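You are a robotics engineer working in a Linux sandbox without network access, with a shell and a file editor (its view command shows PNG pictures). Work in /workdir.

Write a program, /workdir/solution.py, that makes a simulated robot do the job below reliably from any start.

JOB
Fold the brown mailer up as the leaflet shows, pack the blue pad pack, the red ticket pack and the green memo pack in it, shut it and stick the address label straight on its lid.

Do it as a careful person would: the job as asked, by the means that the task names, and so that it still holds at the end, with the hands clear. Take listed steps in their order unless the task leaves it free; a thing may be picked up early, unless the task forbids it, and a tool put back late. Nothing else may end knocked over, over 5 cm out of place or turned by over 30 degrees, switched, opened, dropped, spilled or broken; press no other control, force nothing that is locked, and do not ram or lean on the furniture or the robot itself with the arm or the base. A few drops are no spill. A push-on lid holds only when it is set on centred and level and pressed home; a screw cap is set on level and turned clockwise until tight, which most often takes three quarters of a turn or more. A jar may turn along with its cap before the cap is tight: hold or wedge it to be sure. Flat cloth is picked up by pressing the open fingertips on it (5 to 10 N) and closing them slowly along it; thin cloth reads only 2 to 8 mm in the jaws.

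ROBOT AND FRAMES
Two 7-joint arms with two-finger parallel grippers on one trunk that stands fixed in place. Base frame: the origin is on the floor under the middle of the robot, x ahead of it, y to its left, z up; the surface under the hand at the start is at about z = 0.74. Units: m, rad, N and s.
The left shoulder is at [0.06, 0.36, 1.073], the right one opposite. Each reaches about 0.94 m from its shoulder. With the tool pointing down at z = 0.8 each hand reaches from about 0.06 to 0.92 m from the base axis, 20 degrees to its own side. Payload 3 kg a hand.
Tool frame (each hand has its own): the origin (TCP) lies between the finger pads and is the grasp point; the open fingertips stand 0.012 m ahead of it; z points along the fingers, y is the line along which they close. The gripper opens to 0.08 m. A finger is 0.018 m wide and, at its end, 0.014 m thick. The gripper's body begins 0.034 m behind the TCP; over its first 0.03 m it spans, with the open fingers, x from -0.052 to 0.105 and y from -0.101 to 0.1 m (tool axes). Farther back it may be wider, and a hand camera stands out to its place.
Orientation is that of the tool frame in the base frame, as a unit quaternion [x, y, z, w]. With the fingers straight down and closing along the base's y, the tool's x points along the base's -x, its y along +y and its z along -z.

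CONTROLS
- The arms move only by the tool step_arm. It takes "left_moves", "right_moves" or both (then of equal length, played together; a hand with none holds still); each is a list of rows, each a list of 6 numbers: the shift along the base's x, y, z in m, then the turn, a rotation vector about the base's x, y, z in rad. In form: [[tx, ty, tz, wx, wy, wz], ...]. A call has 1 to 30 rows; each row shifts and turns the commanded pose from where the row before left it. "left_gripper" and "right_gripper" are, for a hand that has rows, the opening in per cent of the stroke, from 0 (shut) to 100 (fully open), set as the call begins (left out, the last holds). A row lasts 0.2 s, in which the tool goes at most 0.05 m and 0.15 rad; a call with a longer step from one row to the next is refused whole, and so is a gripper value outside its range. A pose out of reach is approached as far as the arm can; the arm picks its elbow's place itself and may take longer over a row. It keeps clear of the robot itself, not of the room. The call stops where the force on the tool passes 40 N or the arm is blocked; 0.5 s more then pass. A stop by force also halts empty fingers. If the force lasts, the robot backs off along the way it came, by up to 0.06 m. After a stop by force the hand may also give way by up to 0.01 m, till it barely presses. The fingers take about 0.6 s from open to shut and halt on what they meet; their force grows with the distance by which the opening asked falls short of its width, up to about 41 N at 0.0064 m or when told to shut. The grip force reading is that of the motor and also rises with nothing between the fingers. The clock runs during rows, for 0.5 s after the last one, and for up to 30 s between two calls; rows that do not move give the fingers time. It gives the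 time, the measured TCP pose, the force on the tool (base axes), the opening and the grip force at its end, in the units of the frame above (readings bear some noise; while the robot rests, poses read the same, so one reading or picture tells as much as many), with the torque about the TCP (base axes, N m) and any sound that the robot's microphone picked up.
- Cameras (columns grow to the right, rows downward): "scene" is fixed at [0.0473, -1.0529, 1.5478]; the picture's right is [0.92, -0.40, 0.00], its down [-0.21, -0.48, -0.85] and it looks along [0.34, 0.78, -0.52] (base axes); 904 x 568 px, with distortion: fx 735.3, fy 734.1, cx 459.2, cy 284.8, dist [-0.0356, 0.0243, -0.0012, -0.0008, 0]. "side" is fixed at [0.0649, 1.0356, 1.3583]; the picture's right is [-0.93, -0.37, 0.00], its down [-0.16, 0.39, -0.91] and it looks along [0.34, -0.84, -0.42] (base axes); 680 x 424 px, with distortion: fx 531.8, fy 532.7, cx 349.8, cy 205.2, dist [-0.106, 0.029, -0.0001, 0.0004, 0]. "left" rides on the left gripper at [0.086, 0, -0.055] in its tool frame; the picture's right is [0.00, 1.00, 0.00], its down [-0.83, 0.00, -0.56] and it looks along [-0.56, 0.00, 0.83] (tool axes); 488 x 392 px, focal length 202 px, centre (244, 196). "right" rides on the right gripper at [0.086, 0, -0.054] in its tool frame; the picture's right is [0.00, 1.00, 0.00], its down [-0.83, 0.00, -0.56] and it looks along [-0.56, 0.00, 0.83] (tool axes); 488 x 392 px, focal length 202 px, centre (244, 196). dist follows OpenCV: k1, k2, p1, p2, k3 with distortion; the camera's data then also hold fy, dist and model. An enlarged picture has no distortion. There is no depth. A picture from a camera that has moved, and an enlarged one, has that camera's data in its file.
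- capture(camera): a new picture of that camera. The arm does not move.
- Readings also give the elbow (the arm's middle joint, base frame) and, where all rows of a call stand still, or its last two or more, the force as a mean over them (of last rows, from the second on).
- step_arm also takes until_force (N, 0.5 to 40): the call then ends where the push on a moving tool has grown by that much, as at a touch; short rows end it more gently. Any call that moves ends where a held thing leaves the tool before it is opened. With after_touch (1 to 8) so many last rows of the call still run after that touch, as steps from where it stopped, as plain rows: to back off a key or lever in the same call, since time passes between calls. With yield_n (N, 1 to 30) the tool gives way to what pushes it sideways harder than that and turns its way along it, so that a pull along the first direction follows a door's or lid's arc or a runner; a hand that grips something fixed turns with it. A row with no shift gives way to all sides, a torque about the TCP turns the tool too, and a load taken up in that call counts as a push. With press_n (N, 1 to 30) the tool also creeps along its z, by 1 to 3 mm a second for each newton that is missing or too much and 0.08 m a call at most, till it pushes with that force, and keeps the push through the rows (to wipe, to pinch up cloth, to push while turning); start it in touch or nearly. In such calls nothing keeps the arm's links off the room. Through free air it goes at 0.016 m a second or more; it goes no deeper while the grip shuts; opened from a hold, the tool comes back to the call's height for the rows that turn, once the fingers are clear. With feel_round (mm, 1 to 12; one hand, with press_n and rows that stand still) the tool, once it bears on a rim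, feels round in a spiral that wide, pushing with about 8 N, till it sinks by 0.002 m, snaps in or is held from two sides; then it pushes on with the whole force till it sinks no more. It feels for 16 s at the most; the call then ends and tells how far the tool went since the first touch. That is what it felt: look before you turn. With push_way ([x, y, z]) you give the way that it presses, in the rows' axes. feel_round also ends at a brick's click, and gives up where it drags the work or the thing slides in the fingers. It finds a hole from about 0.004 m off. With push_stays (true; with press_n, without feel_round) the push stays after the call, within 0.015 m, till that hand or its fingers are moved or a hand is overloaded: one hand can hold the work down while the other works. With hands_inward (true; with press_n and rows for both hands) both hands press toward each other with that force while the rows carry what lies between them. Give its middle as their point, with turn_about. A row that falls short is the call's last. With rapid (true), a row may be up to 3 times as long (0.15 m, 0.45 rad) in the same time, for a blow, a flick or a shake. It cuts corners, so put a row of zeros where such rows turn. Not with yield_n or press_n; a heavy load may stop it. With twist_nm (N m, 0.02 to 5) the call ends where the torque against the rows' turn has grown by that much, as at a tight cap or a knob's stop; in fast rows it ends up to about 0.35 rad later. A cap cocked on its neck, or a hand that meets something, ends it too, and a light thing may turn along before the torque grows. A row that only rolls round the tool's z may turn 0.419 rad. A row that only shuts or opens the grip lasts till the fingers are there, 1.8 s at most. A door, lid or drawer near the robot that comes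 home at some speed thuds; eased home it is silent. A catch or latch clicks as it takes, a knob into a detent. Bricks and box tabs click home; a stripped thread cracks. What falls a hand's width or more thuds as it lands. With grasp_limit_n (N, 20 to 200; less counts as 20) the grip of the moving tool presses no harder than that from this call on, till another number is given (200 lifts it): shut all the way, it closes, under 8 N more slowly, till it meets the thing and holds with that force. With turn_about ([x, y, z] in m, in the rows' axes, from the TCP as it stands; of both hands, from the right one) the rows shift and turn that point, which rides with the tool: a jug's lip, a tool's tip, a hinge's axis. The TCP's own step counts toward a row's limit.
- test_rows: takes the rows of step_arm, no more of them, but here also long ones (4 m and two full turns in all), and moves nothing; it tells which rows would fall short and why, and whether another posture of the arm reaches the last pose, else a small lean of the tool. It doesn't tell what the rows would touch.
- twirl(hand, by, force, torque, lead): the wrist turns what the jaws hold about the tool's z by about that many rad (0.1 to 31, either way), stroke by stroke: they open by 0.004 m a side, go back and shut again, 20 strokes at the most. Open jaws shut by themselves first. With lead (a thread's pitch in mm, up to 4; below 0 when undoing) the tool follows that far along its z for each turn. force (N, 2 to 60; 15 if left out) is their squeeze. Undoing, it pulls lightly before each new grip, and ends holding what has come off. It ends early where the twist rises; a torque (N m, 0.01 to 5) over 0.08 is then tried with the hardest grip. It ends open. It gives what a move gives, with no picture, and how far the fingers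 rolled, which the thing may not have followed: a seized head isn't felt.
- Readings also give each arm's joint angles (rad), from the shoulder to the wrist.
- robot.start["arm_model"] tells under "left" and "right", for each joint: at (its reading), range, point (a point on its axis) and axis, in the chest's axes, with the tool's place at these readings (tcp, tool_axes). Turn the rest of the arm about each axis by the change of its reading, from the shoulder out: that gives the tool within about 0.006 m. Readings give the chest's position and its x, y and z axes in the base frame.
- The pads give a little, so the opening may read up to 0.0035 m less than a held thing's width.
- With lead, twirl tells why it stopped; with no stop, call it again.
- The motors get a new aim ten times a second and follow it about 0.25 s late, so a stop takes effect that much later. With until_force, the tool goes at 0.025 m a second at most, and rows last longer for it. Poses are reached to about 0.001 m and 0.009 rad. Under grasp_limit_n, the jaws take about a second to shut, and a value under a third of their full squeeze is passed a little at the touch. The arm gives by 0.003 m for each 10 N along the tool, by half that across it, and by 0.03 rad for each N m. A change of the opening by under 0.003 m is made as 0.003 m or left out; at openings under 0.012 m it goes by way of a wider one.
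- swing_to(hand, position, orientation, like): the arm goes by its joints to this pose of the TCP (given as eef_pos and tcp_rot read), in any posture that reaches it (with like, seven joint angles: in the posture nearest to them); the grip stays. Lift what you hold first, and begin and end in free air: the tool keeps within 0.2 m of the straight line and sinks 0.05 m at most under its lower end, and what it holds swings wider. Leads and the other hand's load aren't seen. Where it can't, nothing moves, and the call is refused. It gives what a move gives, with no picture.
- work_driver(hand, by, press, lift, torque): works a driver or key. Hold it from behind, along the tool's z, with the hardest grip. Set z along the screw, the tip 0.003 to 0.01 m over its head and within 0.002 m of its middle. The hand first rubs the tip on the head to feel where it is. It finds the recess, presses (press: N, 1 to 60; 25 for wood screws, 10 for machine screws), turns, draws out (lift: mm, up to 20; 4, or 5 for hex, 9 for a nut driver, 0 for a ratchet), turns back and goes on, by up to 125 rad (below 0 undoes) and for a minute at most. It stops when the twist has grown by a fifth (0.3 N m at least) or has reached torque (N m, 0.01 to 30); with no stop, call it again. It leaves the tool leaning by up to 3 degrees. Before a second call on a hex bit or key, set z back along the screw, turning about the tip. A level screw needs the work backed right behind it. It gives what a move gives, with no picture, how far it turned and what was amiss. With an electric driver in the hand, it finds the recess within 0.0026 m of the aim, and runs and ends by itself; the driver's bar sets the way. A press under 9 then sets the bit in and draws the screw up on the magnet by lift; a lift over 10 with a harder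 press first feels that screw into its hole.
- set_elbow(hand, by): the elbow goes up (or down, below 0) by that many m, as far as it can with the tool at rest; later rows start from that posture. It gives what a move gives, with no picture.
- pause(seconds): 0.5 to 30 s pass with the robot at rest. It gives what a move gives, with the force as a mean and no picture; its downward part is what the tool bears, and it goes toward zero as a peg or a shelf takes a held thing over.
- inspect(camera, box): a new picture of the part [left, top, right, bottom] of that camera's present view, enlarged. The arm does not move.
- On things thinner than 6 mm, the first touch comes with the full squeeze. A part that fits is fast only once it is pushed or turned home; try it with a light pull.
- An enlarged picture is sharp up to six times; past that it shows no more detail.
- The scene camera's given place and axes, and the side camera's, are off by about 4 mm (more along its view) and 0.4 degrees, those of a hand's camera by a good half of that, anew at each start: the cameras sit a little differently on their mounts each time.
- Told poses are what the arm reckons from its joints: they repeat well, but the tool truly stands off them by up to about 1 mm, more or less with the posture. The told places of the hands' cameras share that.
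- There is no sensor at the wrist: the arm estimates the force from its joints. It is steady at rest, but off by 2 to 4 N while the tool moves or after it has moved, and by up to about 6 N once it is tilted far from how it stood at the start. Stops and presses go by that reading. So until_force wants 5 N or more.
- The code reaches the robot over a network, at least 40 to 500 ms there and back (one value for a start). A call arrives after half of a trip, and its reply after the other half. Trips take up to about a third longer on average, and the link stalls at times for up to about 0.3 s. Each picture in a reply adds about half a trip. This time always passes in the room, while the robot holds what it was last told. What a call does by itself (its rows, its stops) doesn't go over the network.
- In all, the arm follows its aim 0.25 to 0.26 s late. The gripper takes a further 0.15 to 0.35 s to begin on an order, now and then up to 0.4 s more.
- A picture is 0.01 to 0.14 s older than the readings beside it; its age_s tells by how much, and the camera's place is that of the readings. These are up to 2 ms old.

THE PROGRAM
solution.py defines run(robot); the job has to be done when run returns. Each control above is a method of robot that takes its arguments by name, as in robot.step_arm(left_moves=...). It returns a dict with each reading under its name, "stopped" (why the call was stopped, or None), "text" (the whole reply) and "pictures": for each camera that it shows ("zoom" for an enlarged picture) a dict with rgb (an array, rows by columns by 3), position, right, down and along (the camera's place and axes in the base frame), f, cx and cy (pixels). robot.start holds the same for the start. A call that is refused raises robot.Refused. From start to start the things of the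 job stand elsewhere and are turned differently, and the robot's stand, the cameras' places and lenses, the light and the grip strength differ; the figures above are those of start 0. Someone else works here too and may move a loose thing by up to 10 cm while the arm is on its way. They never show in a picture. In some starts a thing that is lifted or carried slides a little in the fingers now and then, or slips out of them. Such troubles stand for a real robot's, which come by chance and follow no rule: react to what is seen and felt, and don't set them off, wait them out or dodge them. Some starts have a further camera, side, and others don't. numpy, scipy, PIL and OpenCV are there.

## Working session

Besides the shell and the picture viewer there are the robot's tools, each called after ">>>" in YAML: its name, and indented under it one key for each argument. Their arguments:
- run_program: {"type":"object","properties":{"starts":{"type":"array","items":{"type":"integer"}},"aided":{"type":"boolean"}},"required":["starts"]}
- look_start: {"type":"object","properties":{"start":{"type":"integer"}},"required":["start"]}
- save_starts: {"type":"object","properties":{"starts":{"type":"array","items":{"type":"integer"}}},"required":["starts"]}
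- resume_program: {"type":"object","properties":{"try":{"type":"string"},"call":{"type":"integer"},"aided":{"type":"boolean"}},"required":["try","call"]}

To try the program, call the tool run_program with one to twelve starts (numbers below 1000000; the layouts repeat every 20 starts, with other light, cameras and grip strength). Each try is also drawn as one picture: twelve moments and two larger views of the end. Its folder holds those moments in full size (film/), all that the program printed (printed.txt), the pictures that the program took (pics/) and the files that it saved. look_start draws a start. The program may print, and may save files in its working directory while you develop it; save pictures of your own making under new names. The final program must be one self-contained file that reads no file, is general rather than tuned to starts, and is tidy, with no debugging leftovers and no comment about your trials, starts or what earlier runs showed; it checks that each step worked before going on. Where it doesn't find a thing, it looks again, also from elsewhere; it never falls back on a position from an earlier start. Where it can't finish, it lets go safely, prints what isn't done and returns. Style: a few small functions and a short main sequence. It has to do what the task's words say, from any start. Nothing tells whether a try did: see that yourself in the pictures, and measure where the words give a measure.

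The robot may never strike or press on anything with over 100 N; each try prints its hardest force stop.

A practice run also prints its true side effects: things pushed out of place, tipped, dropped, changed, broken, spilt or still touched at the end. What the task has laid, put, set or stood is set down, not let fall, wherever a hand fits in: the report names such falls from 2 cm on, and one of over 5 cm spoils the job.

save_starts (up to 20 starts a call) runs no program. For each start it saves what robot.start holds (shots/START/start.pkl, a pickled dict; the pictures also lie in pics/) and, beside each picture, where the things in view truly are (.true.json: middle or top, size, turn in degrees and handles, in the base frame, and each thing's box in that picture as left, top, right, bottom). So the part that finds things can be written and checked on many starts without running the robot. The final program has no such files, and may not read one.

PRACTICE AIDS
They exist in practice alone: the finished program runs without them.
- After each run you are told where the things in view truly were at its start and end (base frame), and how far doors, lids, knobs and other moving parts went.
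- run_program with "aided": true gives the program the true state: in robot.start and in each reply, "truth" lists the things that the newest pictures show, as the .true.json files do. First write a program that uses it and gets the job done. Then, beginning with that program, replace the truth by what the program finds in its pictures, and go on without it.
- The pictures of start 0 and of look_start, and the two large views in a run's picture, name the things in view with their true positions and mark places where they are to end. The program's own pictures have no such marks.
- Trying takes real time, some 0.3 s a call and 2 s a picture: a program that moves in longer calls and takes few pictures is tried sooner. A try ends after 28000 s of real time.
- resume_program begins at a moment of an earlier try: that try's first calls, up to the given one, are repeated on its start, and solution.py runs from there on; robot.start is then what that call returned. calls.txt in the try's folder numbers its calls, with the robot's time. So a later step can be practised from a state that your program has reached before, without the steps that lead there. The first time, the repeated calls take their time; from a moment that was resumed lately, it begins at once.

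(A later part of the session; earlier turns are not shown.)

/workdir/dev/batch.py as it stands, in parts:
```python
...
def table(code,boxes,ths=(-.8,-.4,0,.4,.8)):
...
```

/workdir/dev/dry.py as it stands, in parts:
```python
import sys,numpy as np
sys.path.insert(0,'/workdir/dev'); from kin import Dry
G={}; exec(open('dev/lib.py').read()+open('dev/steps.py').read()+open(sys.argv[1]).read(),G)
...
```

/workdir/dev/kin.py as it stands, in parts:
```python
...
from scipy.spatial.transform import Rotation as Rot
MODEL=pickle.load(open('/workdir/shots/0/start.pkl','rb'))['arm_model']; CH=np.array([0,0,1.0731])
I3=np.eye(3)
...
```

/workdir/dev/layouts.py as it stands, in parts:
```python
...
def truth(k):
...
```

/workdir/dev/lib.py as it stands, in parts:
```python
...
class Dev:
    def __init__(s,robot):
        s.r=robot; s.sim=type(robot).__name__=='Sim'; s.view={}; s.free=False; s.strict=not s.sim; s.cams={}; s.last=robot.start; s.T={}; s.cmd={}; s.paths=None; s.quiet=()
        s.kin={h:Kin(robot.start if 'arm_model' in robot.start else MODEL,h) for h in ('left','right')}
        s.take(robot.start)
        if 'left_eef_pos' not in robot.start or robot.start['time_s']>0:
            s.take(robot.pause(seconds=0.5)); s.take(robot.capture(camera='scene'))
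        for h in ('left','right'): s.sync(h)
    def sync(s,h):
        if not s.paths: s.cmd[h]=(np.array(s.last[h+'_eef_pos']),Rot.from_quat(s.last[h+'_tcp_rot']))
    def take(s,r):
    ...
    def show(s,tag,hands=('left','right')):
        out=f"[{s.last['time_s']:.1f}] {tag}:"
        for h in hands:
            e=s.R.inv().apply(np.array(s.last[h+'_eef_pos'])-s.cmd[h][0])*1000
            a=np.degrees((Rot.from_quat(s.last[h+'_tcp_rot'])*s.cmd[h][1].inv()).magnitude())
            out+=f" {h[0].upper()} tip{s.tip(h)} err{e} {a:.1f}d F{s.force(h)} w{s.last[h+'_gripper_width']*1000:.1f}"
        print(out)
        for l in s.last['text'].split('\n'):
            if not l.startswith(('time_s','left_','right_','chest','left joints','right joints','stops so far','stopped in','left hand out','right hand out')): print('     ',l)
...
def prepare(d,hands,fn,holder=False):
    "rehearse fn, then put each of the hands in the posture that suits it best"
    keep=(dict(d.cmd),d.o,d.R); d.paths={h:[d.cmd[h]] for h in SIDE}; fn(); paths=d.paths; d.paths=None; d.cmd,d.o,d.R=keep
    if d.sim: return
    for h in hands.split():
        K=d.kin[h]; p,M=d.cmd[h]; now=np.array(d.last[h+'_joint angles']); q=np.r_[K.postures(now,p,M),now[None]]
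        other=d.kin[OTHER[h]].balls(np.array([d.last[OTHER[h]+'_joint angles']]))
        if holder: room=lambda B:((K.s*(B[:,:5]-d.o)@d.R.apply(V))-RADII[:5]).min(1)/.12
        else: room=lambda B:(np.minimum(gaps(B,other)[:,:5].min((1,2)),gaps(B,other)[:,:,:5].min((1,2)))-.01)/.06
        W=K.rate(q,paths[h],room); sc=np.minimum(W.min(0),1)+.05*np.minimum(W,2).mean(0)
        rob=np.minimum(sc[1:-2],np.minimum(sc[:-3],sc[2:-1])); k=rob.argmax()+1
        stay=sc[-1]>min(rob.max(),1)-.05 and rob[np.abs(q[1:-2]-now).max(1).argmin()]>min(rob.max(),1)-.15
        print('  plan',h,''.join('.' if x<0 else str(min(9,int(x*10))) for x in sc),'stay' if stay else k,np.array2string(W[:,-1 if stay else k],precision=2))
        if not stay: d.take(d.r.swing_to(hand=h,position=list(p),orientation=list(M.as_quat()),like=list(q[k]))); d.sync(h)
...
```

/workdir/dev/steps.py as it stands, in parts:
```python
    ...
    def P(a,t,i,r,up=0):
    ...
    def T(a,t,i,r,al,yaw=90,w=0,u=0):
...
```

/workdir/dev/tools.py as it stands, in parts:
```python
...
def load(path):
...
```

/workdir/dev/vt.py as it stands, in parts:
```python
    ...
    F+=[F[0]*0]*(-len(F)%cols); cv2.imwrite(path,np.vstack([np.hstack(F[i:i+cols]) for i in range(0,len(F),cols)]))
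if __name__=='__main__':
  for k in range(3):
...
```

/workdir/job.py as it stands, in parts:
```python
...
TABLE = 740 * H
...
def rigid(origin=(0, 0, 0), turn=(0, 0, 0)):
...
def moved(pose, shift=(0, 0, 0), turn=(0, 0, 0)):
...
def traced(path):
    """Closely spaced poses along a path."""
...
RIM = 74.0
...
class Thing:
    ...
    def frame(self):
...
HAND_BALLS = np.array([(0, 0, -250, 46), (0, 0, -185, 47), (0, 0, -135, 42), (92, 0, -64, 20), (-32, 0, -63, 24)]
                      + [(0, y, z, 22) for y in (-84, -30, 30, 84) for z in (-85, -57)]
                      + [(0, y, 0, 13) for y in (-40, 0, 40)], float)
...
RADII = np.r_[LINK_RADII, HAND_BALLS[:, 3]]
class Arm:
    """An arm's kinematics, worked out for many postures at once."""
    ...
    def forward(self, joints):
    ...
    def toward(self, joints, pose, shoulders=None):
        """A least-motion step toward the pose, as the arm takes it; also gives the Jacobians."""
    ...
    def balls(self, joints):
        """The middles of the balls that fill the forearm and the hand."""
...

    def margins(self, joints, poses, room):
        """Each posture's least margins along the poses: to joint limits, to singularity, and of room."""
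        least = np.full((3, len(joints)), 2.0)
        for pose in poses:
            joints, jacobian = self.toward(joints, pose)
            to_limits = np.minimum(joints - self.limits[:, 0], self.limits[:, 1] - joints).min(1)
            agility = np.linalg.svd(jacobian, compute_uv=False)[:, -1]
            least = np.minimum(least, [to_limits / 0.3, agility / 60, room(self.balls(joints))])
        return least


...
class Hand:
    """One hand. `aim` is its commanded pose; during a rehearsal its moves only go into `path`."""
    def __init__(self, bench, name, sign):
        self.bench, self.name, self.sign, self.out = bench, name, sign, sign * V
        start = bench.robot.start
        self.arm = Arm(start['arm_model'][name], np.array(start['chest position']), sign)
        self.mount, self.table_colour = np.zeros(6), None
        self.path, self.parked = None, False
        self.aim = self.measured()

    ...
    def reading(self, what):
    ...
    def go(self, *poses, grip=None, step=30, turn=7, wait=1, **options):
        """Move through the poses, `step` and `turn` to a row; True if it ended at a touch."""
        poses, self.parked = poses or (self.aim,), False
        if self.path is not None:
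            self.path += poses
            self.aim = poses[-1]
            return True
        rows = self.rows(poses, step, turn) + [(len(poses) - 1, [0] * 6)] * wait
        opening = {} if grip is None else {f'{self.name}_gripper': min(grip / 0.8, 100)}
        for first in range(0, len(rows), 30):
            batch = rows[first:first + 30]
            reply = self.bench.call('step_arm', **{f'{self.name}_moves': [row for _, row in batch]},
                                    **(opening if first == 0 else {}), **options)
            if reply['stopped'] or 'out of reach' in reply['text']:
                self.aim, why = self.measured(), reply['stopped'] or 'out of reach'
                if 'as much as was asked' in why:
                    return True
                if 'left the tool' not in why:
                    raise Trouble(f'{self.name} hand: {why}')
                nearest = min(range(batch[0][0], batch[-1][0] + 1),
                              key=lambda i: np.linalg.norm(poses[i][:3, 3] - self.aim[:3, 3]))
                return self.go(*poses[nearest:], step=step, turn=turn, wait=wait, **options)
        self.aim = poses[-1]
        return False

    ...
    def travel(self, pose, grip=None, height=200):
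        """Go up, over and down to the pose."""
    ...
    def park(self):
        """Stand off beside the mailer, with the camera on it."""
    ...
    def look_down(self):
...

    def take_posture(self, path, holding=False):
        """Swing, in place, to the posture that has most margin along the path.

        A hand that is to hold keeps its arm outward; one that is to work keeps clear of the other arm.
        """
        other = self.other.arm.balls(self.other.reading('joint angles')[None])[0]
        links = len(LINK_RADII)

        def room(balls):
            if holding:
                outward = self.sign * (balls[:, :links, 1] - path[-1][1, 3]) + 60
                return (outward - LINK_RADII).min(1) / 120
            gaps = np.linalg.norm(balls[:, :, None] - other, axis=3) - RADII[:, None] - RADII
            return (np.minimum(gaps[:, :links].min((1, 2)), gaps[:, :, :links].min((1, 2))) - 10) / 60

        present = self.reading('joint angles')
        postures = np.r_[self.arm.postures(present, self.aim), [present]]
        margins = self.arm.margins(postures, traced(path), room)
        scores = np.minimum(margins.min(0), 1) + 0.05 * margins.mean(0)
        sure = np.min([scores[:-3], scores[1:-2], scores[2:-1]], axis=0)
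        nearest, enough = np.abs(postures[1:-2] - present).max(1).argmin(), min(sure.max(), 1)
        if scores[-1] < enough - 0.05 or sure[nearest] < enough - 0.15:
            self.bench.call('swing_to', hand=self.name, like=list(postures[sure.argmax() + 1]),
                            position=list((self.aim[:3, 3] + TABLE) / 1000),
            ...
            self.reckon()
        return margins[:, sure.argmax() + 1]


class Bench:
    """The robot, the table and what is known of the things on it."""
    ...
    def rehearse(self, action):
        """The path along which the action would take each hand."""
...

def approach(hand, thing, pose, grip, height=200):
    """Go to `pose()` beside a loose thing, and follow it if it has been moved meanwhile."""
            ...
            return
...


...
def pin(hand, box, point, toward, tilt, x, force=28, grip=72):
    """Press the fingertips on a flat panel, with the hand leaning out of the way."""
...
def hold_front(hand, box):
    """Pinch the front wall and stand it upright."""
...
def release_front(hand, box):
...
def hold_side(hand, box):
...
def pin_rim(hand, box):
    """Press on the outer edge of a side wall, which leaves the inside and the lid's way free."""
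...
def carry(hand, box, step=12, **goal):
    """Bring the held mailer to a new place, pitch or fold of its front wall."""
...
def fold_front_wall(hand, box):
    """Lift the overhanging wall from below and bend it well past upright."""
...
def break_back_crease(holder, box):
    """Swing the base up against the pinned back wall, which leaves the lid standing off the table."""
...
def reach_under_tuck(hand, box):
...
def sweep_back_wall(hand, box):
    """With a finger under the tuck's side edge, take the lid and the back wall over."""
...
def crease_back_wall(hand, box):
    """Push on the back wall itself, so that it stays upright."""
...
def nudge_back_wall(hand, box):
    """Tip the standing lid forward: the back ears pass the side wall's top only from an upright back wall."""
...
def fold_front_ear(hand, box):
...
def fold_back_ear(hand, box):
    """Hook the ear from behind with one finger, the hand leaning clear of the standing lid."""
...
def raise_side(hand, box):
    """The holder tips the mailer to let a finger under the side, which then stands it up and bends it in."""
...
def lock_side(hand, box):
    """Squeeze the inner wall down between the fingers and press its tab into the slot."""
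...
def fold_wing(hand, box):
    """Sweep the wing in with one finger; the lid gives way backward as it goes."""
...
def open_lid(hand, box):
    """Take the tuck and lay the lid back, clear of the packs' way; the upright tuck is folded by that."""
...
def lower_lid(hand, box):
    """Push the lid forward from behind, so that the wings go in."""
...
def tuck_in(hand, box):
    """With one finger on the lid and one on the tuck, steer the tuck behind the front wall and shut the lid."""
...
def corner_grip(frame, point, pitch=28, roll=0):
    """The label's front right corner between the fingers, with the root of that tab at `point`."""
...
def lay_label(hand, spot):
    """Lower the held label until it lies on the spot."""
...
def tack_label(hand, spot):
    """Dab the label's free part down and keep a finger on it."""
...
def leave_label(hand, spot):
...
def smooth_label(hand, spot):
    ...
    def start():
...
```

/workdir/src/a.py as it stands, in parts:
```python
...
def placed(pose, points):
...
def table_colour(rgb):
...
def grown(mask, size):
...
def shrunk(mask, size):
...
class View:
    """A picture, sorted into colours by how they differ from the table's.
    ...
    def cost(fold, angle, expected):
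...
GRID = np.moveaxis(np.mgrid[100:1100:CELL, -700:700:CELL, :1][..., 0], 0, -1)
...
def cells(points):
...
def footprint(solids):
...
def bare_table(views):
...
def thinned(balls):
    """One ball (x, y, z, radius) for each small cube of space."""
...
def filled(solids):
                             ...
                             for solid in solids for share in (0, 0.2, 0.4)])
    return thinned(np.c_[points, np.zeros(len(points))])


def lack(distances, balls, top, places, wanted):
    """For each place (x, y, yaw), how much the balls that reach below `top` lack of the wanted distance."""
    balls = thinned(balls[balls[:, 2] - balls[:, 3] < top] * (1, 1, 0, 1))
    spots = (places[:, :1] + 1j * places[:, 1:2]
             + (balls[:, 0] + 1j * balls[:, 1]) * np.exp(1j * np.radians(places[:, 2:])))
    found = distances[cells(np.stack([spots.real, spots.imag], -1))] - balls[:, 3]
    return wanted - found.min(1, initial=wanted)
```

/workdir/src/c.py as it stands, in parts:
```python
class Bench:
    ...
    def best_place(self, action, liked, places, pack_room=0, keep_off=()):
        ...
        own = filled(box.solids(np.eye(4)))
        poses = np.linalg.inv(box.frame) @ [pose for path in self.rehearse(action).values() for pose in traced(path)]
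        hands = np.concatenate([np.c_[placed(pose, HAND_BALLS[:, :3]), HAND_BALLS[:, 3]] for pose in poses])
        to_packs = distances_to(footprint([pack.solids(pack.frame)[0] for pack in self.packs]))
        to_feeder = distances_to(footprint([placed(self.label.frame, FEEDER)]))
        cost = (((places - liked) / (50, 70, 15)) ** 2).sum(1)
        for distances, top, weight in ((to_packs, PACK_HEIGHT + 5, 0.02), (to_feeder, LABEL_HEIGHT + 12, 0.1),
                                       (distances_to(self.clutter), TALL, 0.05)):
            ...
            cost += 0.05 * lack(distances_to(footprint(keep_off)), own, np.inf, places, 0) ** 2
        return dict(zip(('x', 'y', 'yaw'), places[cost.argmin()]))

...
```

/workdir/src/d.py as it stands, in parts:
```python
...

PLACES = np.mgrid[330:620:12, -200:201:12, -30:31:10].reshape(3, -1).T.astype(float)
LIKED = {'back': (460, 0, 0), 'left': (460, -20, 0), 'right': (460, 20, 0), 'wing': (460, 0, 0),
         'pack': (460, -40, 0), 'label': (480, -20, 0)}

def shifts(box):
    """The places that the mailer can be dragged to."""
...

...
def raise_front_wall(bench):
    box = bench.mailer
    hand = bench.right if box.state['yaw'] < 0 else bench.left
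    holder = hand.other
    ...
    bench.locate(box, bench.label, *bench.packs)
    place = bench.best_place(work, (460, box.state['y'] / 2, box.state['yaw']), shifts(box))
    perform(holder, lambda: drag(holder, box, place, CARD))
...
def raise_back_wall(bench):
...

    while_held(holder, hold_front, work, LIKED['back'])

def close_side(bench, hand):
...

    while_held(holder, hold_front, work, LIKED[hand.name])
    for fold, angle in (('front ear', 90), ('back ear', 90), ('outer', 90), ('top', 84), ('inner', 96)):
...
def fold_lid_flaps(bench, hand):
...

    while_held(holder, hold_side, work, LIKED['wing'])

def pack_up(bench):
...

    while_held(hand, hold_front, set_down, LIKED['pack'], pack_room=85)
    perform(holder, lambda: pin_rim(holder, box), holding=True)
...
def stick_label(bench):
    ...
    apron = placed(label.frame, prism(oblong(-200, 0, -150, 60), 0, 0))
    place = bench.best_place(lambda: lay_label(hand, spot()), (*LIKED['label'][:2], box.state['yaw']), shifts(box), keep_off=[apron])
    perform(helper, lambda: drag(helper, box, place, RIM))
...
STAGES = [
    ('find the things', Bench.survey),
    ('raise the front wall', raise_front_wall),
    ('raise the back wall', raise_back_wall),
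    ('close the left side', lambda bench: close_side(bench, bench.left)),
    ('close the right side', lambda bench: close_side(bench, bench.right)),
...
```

```bash
cd /workdir; cat > dev/dry2.py <<'E'
"""Kinematics-only robot for job.py; vision is replaced by belief."""
import sys,pickle,time,numpy as np
sys.path[:0]=['/workdir','/workdir/dev']
import job; from job import *
from layouts import truth
np.set_printoptions(precision=2,suppress=True,linewidth=200)
class Refused(Exception): pass
class Dry:
    Refused=Refused
    def __init__(s,k=18):
        s.start=pickle.load(open(f'/workdir/shots/{k}/start.pkl','rb')); s.t=0
        s.arm={h:Arm(s.start['arm_model'][h],np.array(s.start['chest position']),g) for h,g in(('left',1),('right',-1))}
        s.q={h:np.array([s.start[h+'_joint angles']]) for h in s.arm}; s.cmd={}
        for h,a in s.arm.items():
            x,R,_,_=a.forward(s.q[h]); s.cmd[h]=rigid(x[0]); s.cmd[h][:3,:3]=Rotation.from_matrix(R[0]).as_matrix()
        s.start.update(s.reply()); s.reset()
    def reset(s): s.lim=(9,''); s.sv=(999,''); s.gap=(999,''); s.err=0; s.swings=0
    def reply(s,stopped=None):
        r={'stopped':stopped,'text':'click','time_s':s.t}
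        for h in s.arm:
            r[h+'_eef_pos']=(s.cmd[h][:3,3]+TABLE)/1000; r[h+'_tcp_rot']=Rotation.from_matrix(s.cmd[h][:3,:3]).as_quat(); r[h+'_joint angles']=s.q[h][0]; r[h+'_gripper_width']=.005
        return r
    def follow(s,h):
        a=s.arm[h]
        for _ in range(8):
            q,J=a.toward(s.q[h],s.cmd[h]); q=np.clip(q,a.limits[:,0],a.limits[:,1]); d=np.abs(q-s.q[h]).max(); s.q[h]=q
            if d<.02: break
        else: s.err=max(s.err,np.linalg.norm(a.forward(q)[0]-s.cmd[h][:3,3]))
        m=np.minimum(q-a.limits[:,0],a.limits[:,1]-q)[0]; w=s.where()
        s.lim=min(s.lim,(round(m.min(),2),f'{h[0]}{m.argmin()+1} {w}')); s.sv=min(s.sv,(round(np.linalg.svd(J[0],compute_uv=False)[-1]),f'{h[0]} {w}'))
        A,B=[s.arm[x].balls(s.q[x])[0] for x in s.arm]; G=np.linalg.norm(A[:,None]-B,axis=2)-RADII[:,None]-RADII
        s.gap=min(s.gap,(round(min(G[:5].min(),G[:,:5].min())),f'{h[0]} {w}'))
    def where(s):
        f=sys._getframe(3)
        while f.f_code.co_name in('go','travel','call','touch','rise','approach','grip','press','take_posture'): f=f.f_back
        return f.f_code.co_name
    def step_arm(s,left_moves=None,right_moves=None,until_force=None,**kw):
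        h,rows=('left',left_moves) if left_moves else ('right',right_moves); s.t+=.2*len(rows)+.8
        for r in rows:
            assert np.linalg.norm(r[:3])<=.05 and np.linalg.norm(r[3:])<=.15
            if any(r): s.cmd[h]=moved(s.cmd[h],np.array(r[:3])*1000,np.degrees(r[3:])); s.follow(h)
        if until_force and until_force<10: s.cmd[h]=rigid(8*H)@s.cmd[h]; return s.reply('as much as was asked')
        return s.reply()
    def swing_to(s,hand,position,orientation,like):
        s.q[hand]=np.array([like]); s.follow(hand); s.t+=6; s.swings+=1; return s.reply()
def believe():
    def locate(self,*things):
        for t in things: t.fresh=[]
        return True
    Bench.locate=locate; Hand.holds=lambda *a:True; Hand.view=lambda s:None; job.showing=lambda *a:1
def bench_at(x,y,yaw,k=18):
    b=Bench(Dry(k)); b.mailer.state.update(x=x,y=y,yaw=yaw)
    for h in b.hands: h.park()
    return b
E
cat > dev/chart.py <<'E'
from dry2 import *
believe()
XS=np.arange(340,600,40); YS=np.arange(150,-151,-50); YAWS=(-20,0,20)
def chart(b,hand,fn):
    path=b.rehearse(fn)[hand]; inv=np.linalg.inv(b.mailer.frame)
    path=[inv@p for p in path[2:]]; path=[p for p in path if abs(p[1,3])<260 or p[2,3]<200]
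    F=np.array([rigid((x,y,0),w*H) for w in YAWS for y in YS for x in XS]); a=hand.arm
    q=np.tile(hand.reading('joint angles'),(len(F),1)); P=F@path[0]
    for p in traced([inv@hand.aim,path[0]]): q=a.toward(q,F@p)[0]
    sh=(a.axes[0,2]*np.arctan2(P[:,1,3]-a.points[0,1],P[:,0,3]-a.points[0,0]))[:,None]+np.arange(-1.25,1.26,.25); n=sh.shape[1]
    q=np.repeat(q,n,0); F=np.repeat(F,n,0)
    for k in range(33): q=a.toward(q,F@path[0],sh.ravel() if k<30 else None)[0]
    m=a.margins(q,[F@p for p in traced(path)[::2]],lambda B:np.full(len(B),2.))
    return m.min(0).reshape(len(YAWS),len(YS),len(XS),n).max(3)
def show(name,C):
    print(name)
    for j,y in enumerate(YS): print(f'{y:5d} '+'   '.join(' | '.join(''.join('.' if v<.1 else '#' if v>=1 else str(int(v*10)) for v in c[i,j]) for i in range(len(YAWS))) for c in C))
b=bench_at(460,0,0); L,R,m=b.left,b.right,b.mailer; m.state.update(front=82)
spot=lambda:m.frame@rigid(RIM*H-20*V)
def lay():
    R.travel(corner_grip(spot(),(-5,-31,100))); lay_label(R,spot()); leave_label(R,spot())
def held(h,f): return lambda:(hold_front(h,m),f())
G={'front: R front_wall / L pin':[(R,lambda:fold_front_wall(R,m)),(L,lambda:pin(L,m,45*U+15*V,U,36,-U))],
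'back: R hold+pitch+pin / L break / L sweep / L crease':[(R,lambda:(hold_front(R,m),break_back_crease(R,m),release_front(R,m),pin(R,m,-180*V,-V,24,-V))),(L,held(R,lambda:break_back_crease(R,m))),(L,lambda:(reach_under_tuck(L,m),sweep_back_wall(L,m))),(L,lambda:crease_back_wall(L,m))],
'left: back ear / front ear / nudge / roll':[(L,held(R,lambda:(carry(R,m,pitch=20),fold_back_ear(L,m)))),(L,lambda:fold_front_ear(L,m)),(L,lambda:nudge_back_wall(L,m)),(L,held(R,lambda:(raise_side(L,m),lock_side(L,m))))],
'wing: R hold_side / L wing / L open':[(R,lambda:hold_side(R,m)),(L,lambda:fold_wing(L,m)),(L,lambda:(m.state.update(back=90),open_lid(L,m)))],
'shut: R pin_rim / L lower / L tuck':[(R,lambda:pin_rim(R,m)),(L,lambda:lower_lid(L,m)),(L,lambda:tuck_in(L,m))],
'label: R lay / L tack':[(R,lay),(L,lambda:(tack_label(L,spot()),smooth_label(L,spot())))]}
print('x',XS,'yaws',YAWS)
for n,S in G.items(): show(n,[chart(b,h,f) for h,f in S])
E
cd dev; time python chart.py
```

```text
x [340 380 420 460 500 540 580] yaws (-20, 0, 20)
front: R front_wall / L pin
  150 97##### | ####### | 78889##   ####### | ####### | #######
  100 ####### | 899#### | 5567789   ######9 | ####### | #######
   50 8###### | 867789# | 8955667   ######6 | ####### | #######
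    0 #889### | 8975678 | 4688456   #####82 | ######7 | #######
  -50 9##779# | 3479557 | .147935   ####921 | #####9. | ######9
 -100 358#678 | ..36955 | ..14774   ###9321 | ####931 | ######6
 -150 .135956 | ...2694 | ...1594   ##82122 | ###9421 | #####81
back: R hold+pitch+pin / L break / L sweep / L crease
  150 12469## | 3459### | 67####6   #####92 | ######7 | #######   26###11 | ..36### | ...26##   79#41.. | 89##2.. | 889##7.
  100 123459# | 23569## | 4579##9   #####71 | ######4 | #######   26###.1 | ..37### | ..258##   8#8...1 | 7##91.. | 98###71
   50 1123459 | 523579# | 85679##   ####9.1 | #####8. | #######   37##8.. | .259##9 | .257###   ##3...1 | ###71.. | 9####6.
    0 .222346 | 585457# | 69678##   ####41. | #####41 | ######8   59##6.2 | 358###8 | 148####   #62...1 | ###2... | #####4.
  -50 ..42246 | 1476568 | 36978##   ###6.22 | ####7.1 | ######4   8###1.2 | 79####6 | .259###   72..1.. | ##7.... | ####9..
 -100 ..26535 | .148568 | .489###   ##6.212 | ###8..2 | #####7.   ###7... | ######. | ..37###   2..1... | #91.12. | ####61.
 -150 ..14834 | ..26868 | .26####   95.222. | ##92..1 | ####9..   ##911.2 | #####7. | ..26###   1.1.... | #5..1.. | ###9...
left: back ear / front ear / nudge / roll
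  150 767#### | 48467## | .159346   .48#8## | ..27##9 | ...27##   9###### | 7###### | 79#####   357#### | 26689## | ..26779
  100 567#### | 49357## | .158345   169#8## | ..48### | ..158#9   ######9 | 9###### | 9######   569#### | 26689## | ..26878
   50 467#### | 68357## | .267245   47##9## | .269#8# | .137##9   ######5 | ####### | #######   689#### | 3768### | ..26868
    0 468#### | 86457## | 1483245   69#8### | 269##9# | 257##8#   #####7. | ######7 | #######   89##### | 5978### | ..37868
  -50 57##### | 73458## | 4762346   9##9### | 79##9## | 79##8##   ####91. | #####91 | #######   89##### | 7878### | .159768
 -100 68##### | 23469## | 8623457   ##9#### | ###9### | ###8###   ###92.. | #####5. | ######8   9###### | 9879### | 1478578
 -150 7###### | 2457### | 3345669   89##### | #89#### | 989####   ##812.. | ####6.. | #####93   ####### | 8689### | 4784679
wing: R hold_side / L wing / L open
  150 7###### | #89#### | 7688###   5668### | .2656## | ...3357   ####### | ####### | #######
  100 ####### | #9#89## | 655668#   666#### | .2547## | ...3357   ####### | ####### | #######
   50 ####9## | ##9788# | 9844568   756###9 | .3358## | ..21467   ####### | ####### | #######
    0 7####89 | 58#7578 | 47#4345   458###9 | 23469## | .113468   ####### | ####### | #######
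  -50 459##98 | 136#556 | 147#334   47####7 | 2356### | 1534568   ######9 | ####### | #######
 -100 .248#98 | ..37#44 | .148733   6#####4 | 4568### | 643457#   #####92 | ######8 | #######
 -150 ..14887 | ..14884 | ..26#33   9####8. | 467#### | 544568#   ####922 | #####9. | ######9
shut: R pin_rim / L lower / L tuck
  150 12469## | 578#### | #######   37##### | 35##### | 258####   151136# | 253447# | 468879#
  100 97347## | 6789### | #######   6#####7 | 57##### | 579####   522359# | 66556## | 79979##
   50 579468# | 8789### | #######   #####93 | 8#####8 | 89#####   33358## | 77679## | ##89###
    0 147767# | 589#### | #######   #####61 | ######5 | 9######   5468### | 878#### | #9#####
  -50 .158789 | 269#### | 9######   ####7.. | #####8. | #######   67##### | 89##### | #######
 -100 ..378#9 | 158#### | 8######   ###811. | ####92. | ######7   ####### | ####### | #######
 -150 ..269#9 | 158#### | 8######   ##7.... | ###941. | #####9.   ####### | ####### | #######
label: R lay / L tack
  150 6554### | ####### | 6###...   7999### | 5779### | 26567##
  100 ####### | ####### | 2.##...   888#### | 7789### | 48569##
   50 ####### | 88#9### | .......   79##### | 668#### | 8456###
    0 9###### | 24654## | .......   8###### | 57##### | 346####
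  -50 7589### | ..2...# | .......   9###### | 6###### | 369####
 -100 35247## | ......9 | .......   ####### | ####### | 79#####
 -150 ...1466 | ....... | .......   ####### | ####### | 9######
real	0m16.826s
user	0m15.953s
sys	0m0.828s
```

```bash
cd /workdir; for r in 039 040 041 046 047 052 058 059; do grep -h " plan " runs/${r}_start18/printed.txt | sed "s/^/$r/"; done; grep -h "err" runs/058_start18/printed.txt | head -7 | cut -c1-120
```

```text
039  plan right 44332221111000000001.3 stay [0.31 0.39 1.76]
039  plan left ...0112233445556667605 17 [1.59 1.02 0.64]
040  plan right 4543000000.........0.4 1 [0.47 1.21 0.63]
040  plan left ..65543014566777755547 14 [1.11 0.7  1.45]
040  plan left 1677777788788764265428 stay [1.12 0.75 1.42]
040  plan left .123344556667778811106 15 [1.6  1.18 0.77]
040  plan left ...0122334455566666306 stay [1.58 0.89 0.57]
040  plan left 0..2443333321344143233 5 [0.71 0.47 0.37]
040  plan right 77764445554442...134.7 stay [1.69 1.37 0.64]
040  plan right ..66667813677777777777 stay [1.28 1.15 0.7 ]
040  plan right 990..................3 stay [1.65 0.29 0.92]
041  plan right 7....................8 stay [1.3  0.8  0.79]
046  plan left ........00............ 9 [0.53 0.38 0.02]
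046  plan right .499656365555555556665 3 [1.47 1.5  1.02]
046  plan right ..0222235662.....00122 9 [1.22 0.9  0.59]
046  plan left 502345555555544430...5 stay [0.87 0.48 0.76]
046  plan left 5.444445678999999421.7 14 [1.49 1.27 1.15]
047  plan left 3...356665555545555394 7 [0.93 0.6  1.75]
047  plan right 4799999999999968999999 stay [1.15 1.08 0.95]
047  plan left ...2468999999999999725 10 [1.64 1.37 1.01]
047  plan left .478999999999996784429 stay [1.64 1.43 1.02]
047  plan left ...3012222222222212102 stay [0.25 0.36 1.02]
052  plan left .189999999999999972999 stay [1.64 1.33 1.82]
052  plan left ..99999999999999733289 stay [1.61 0.94 1.92]
058  plan right ....00..55666665543.43 12 [0.96 0.57 2.57]
059  plan left 1..............0235... 17 [1.66 0.8  0.34]
[849.5] at label: R tip[-17.3 -31.2  79.5] err[ 0.6 -0.2 -0.3] 0.3d F[-2.   1.5 -1.1] w24.0
[852.3] pinched: R tip[-17.6 -31.3  79.4] err[ 0.3 -0.3 -0.4] 0.2d F[-3.   2.  -1.3] w0.3
[860.9] peeled: R tip[-17.7 -15.8 159.1] err[ 0.2 -1.  -0. ] 0.5d F[-2.   1.8 -1.4] w0.3
[868.0] over: R tip[-13.4 -50.6 102.7] err[-0.2  0.4  0.5] 0.3d F[ 0.9  2.4 -0.1] w0.3
[872.0] touch: R tip[-15.3 -50.3  86.8] err[0.3 0.7 0.1] 0.3d F[-0.2  1.4 -0.2] w0.3
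[876.2] laid: R tip[-13.4 -50.6  82.5] err[0.5 0.4 0.4] 0.3d F[ 1.2 -0.3 -0.9] w0.3
[889.1] away: R tip[-39.2 -51.  127.8] err[-0.3 -0.  -0.3] 0.4d F[-0.2  0.4 -0.6] w8.3
```

```bash
cd /workdir; python - <<'E'
s=open('src/c.py').read()
s=s.replace('''        poses = np.linalg.inv(box.frame) @ [pose for path in self.rehearse(action).values() for pose in traced(path)]
        hands = np.concatenate([np.c_[placed(pose, HAND_BALLS[:, :3]), HAND_BALLS[:, 3]] for pose in poses])
''','''        cost, hands = (((places - liked) / (50, 70, 15)) ** 2).sum(1), []
        for hand, path in self.rehearse(action).items():
            poses = np.linalg.inv(box.frame) @ traced([path[0], *path])
            hands += [np.c_[placed(pose, HAND_BALLS[:, :3]), HAND_BALLS[:, 3]] for pose in poses]
            cost += 0.02 * hand.arm.stretch(poses, places) ** 2
        hands = np.concatenate(hands)
''')
s=s.replace("        cost = (((places - liked) / (50, 70, 15)) ** 2).sum(1)\n        for distances","        for distances")
open('src/c.py','w').write(s)
s=open('src/a.py').read()
s=s.replace('''def lack(''','''def spread_over(places, points):
    """The mailer's points for each of the places (x, y, yaw)."""
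    spots = (places[:, :1] + 1j * places[:, 1:2]
             + (points[:, 0] + 1j * points[:, 1]) * np.exp(1j * np.radians(places[:, 2:])))
    return np.stack(np.broadcast_arrays(spots.real, spots.imag, points[:, 2]), -1)


def lack(''')
s=s.replace('''    spots = (places[:, :1] + 1j * places[:, 1:2]
             + (balls[:, 0] + 1j * balls[:, 1]) * np.exp(1j * np.radians(places[:, 2:])))
    found = distances[cells(np.stack([spots.real, spots.imag], -1))] - balls[:, 3]
''','''    found = distances[cells(spread_over(places, balls))] - balls[:, 3]
''')
s=s.replace("For each place (x, y, yaw), how much the balls","For each place, how much the balls")
s=s.replace("len(points))])\n","len(points))])\n")
open('src/a.py','w').write(s)
s=open('src/b.py').read()
s=s.replace('''    def margins(''','''    def stretch(self, poses, places):
        """For each of the mailer's places, how far the poses take the wrist beyond easy reach."""
        wrists = spread_over(places, thinned(poses[:, :3, 3] - 207 * poses[:, :3, 2]))
        return np.maximum(np.linalg.norm(wrists - self.points[0], axis=2).max(1) - 735, 0)

    def margins(''')
open('src/b.py','w').write(s)
s=open('src/d.py').read()
a=s.index('LIKED = {'); b=s.index('def shifts')
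s=s[:a].rstrip()+'\n\n\n'+s[b:]
s=s.replace("LIKED['back']","(460, 40, 10)").replace("LIKED[hand.name]","(490, -30 * hand.sign, -8 * hand.sign)").replace("LIKED['wing']","(490, -20 * hand.sign, -8 * hand.sign)").replace("LIKED['pack']","(480, -50, -5)").replace("(*LIKED['label'][:2], box.state['yaw'])","(500, 0, box.state['yaw'])")
s=s.replace("hand = bench.right if box.state['yaw'] < 0 else bench.left","hand = bench.right if box.state['y'] > 4 * box.state['yaw'] else bench.left")
s=s.replace("(460, box.state['y'] / 2, box.state['yaw'])","(460, -30 * hand.sign, box.state['yaw'])")
s=s.replace("-30:31:10]","-30:31:7.5]")
open('src/d.py','w').write(s)
E
cat src/[abcd].py > job.py
cat > dev/dryall.py <<'E'
from dry2 import *
from tools import load
import os
def maps(k):
    f=f'/tmp/map{k}.pkl'
    if not os.path.exists(f):
        V_=[]
        for c in('scene','side','left','right'):
            p=load(f'/workdir/shots/{k}/pics/000_{c}.png')
            if 'dist' in p: p['rgb']=cv2.undistort(p['rgb'],np.array([[p['f'],0,p['cx']],[0,p['f'],p['cy']],[0,0,1]]),p['dist'])
            V_.append(View(p,table_colour(p['rgb']),np.zeros(6)))
        pickle.dump(bare_table(V_),open(f,'wb'))
    return pickle.load(open(f,'rb'))
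def setup(k):
    os.chdir('/workdir'); t=truth(k); b=Bench(Dry(k))
    for th in(b.mailer,*b.packs,b.label):
        x=t.get(th.name); w=x['yaw']+90*(th in(b.mailer,b.label)); th.state.update(x=x['centre'][0]*1000,y=x['centre'][1]*1000,yaw=(w+90)%180-90)
    bare=maps(k); cols=[c.argmax() for c in bare.T[70:200] if c.any()]; e=int(np.percentile(cols,25))
    b.table=footprint([GRID[bare]]); b.table[:e]=False; b.table[e:e+60,40:int(np.argwhere(bare)[:,1].max())]=True
    m=b.mailer.state; b.clutter=(GRID[...,0]>m['x']+320)&shrunk(b.table,5)&~bare&(abs(GRID[...,1]-m['y']-30)<170); b.clutter=grown(shrunk(b.clutter,5),5)
    for h in b.hands: h.look_down()
    for h in b.hands: h.park()
    return b,100+5*e
def one(k):
    b,edge=setup(k); r=b.robot; out=[f'== {k} edge {edge} box {b.mailer.place} label {b.label.place}']; info={}
    orig=job.lack
    for name,stage in STAGES[1:]:
        r.reset(); stage(b); o=''
        if r.lim[0]<.1: o+=f' LIM{r.lim}'
        if r.sv[0]<20: o+=f' SV{r.sv}'
        if r.gap[0]<20: o+=f' GAP{r.gap}'
        if r.err>1: o+=f' ERR{r.err:.0f}'
        p=b.mailer.place
        out.append(f'{name.split()[-2][:2]+name.split()[-1][:2]}({p[0]:.0f},{p[1]:.0f},{p[2]:.0f})'+(f'c{b.cost:.0f}' if getattr(b,'cost',0)>6 else '')+o); b.cost=0
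    return out[0]+f' t={r.t:.0f}\n   '+' '.join(out[1:])
if __name__=='__main__':
    src=open('/workdir/job.py').read().replace("        return dict(zip(('x', 'y', 'yaw'), places","        self.cost=cost.min()\n        return dict(zip(('x', 'y', 'yaw'), places")
    exec(src,job.__dict__); globals().update({k:v for k,v in vars(job).items() if k[0]!='_'}); import dry2; dry2.Bench=job.Bench; dry2.Hand=job.Hand; believe()
    from multiprocessing import Pool
    with Pool(2) as P:
        for o in P.imap(one,eval(sys.argv[1])): print(o,flush=True)
E
cd dev; time OMP_NUM_THREADS=1 OPENBLAS_NUM_THREADS=1 python dryall.py "[18,0]"
```

```text
== 18 edge 295 box [395. -28.  -5.] label [ 562. -269.  -32.] t=1013
   frwa(245,-68,-5)c275 bawa(330,-56,0)c26954 LIM(np.float64(0.0), 'r1 hold_front') SV(11, 'r release_front') GAP(-2, 'r carry') ERR568 lesi(426,-128,0) LIM(np.float64(0.0), 'r3 carry') SV(16, 'r hold_front') risi(450,88,-8) LIM(np.float64(0.0), 'l1 carry') SV(18, 'r fold_back_ear') ERR1340 riwi(474,16,15) LIM(np.float64(0.0), 'l7 carry') SV(19, 'l hold_side') thtu(486,-20,-8) LIM(np.float64(0.0), 'r1 carry') pain(474,-56,0) LIM(np.float64(0.0), 'r1 park') thli(474,-56,0) LIM(np.float64(0.0), 'r1 park') laon(500,4,0) LIM(np.float64(0.0), 'r1 lay_label')
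== 0 edge 250 box [ 363. -102.  -20.] label [ 532. -340.   10.] t=1034
   frwa(213,-62,-20)c1706 bawa(378,196,0)c42421 LIM(np.float64(0.0), 'l4 sweep_back_wall') GAP(8, 'r carry') lesi(402,-80,-30)c28 LIM(np.float64(0.0), 'r4 release_front') SV(8, 'r carry') risi(510,64,-15) GAP(19, 'l park') riwi(486,16,8) SV(8, 'l hold_side') thtu(486,-20,-8) LIM(np.float64(0.09), 'r7 carry') SV(14, 'r hold_side') pain(474,-32,-8) LIM(np.float64(0.0), 'l3 fetch') SV(8, 'l fetch') thli(474,-32,-8) laon(500,-2,-8) LIM(np.float64(0.0), 'r2 park') GAP(-32, 'r park') ERR39
real	0m10.320s
user	0m17.834s
sys	0m1.734s
```

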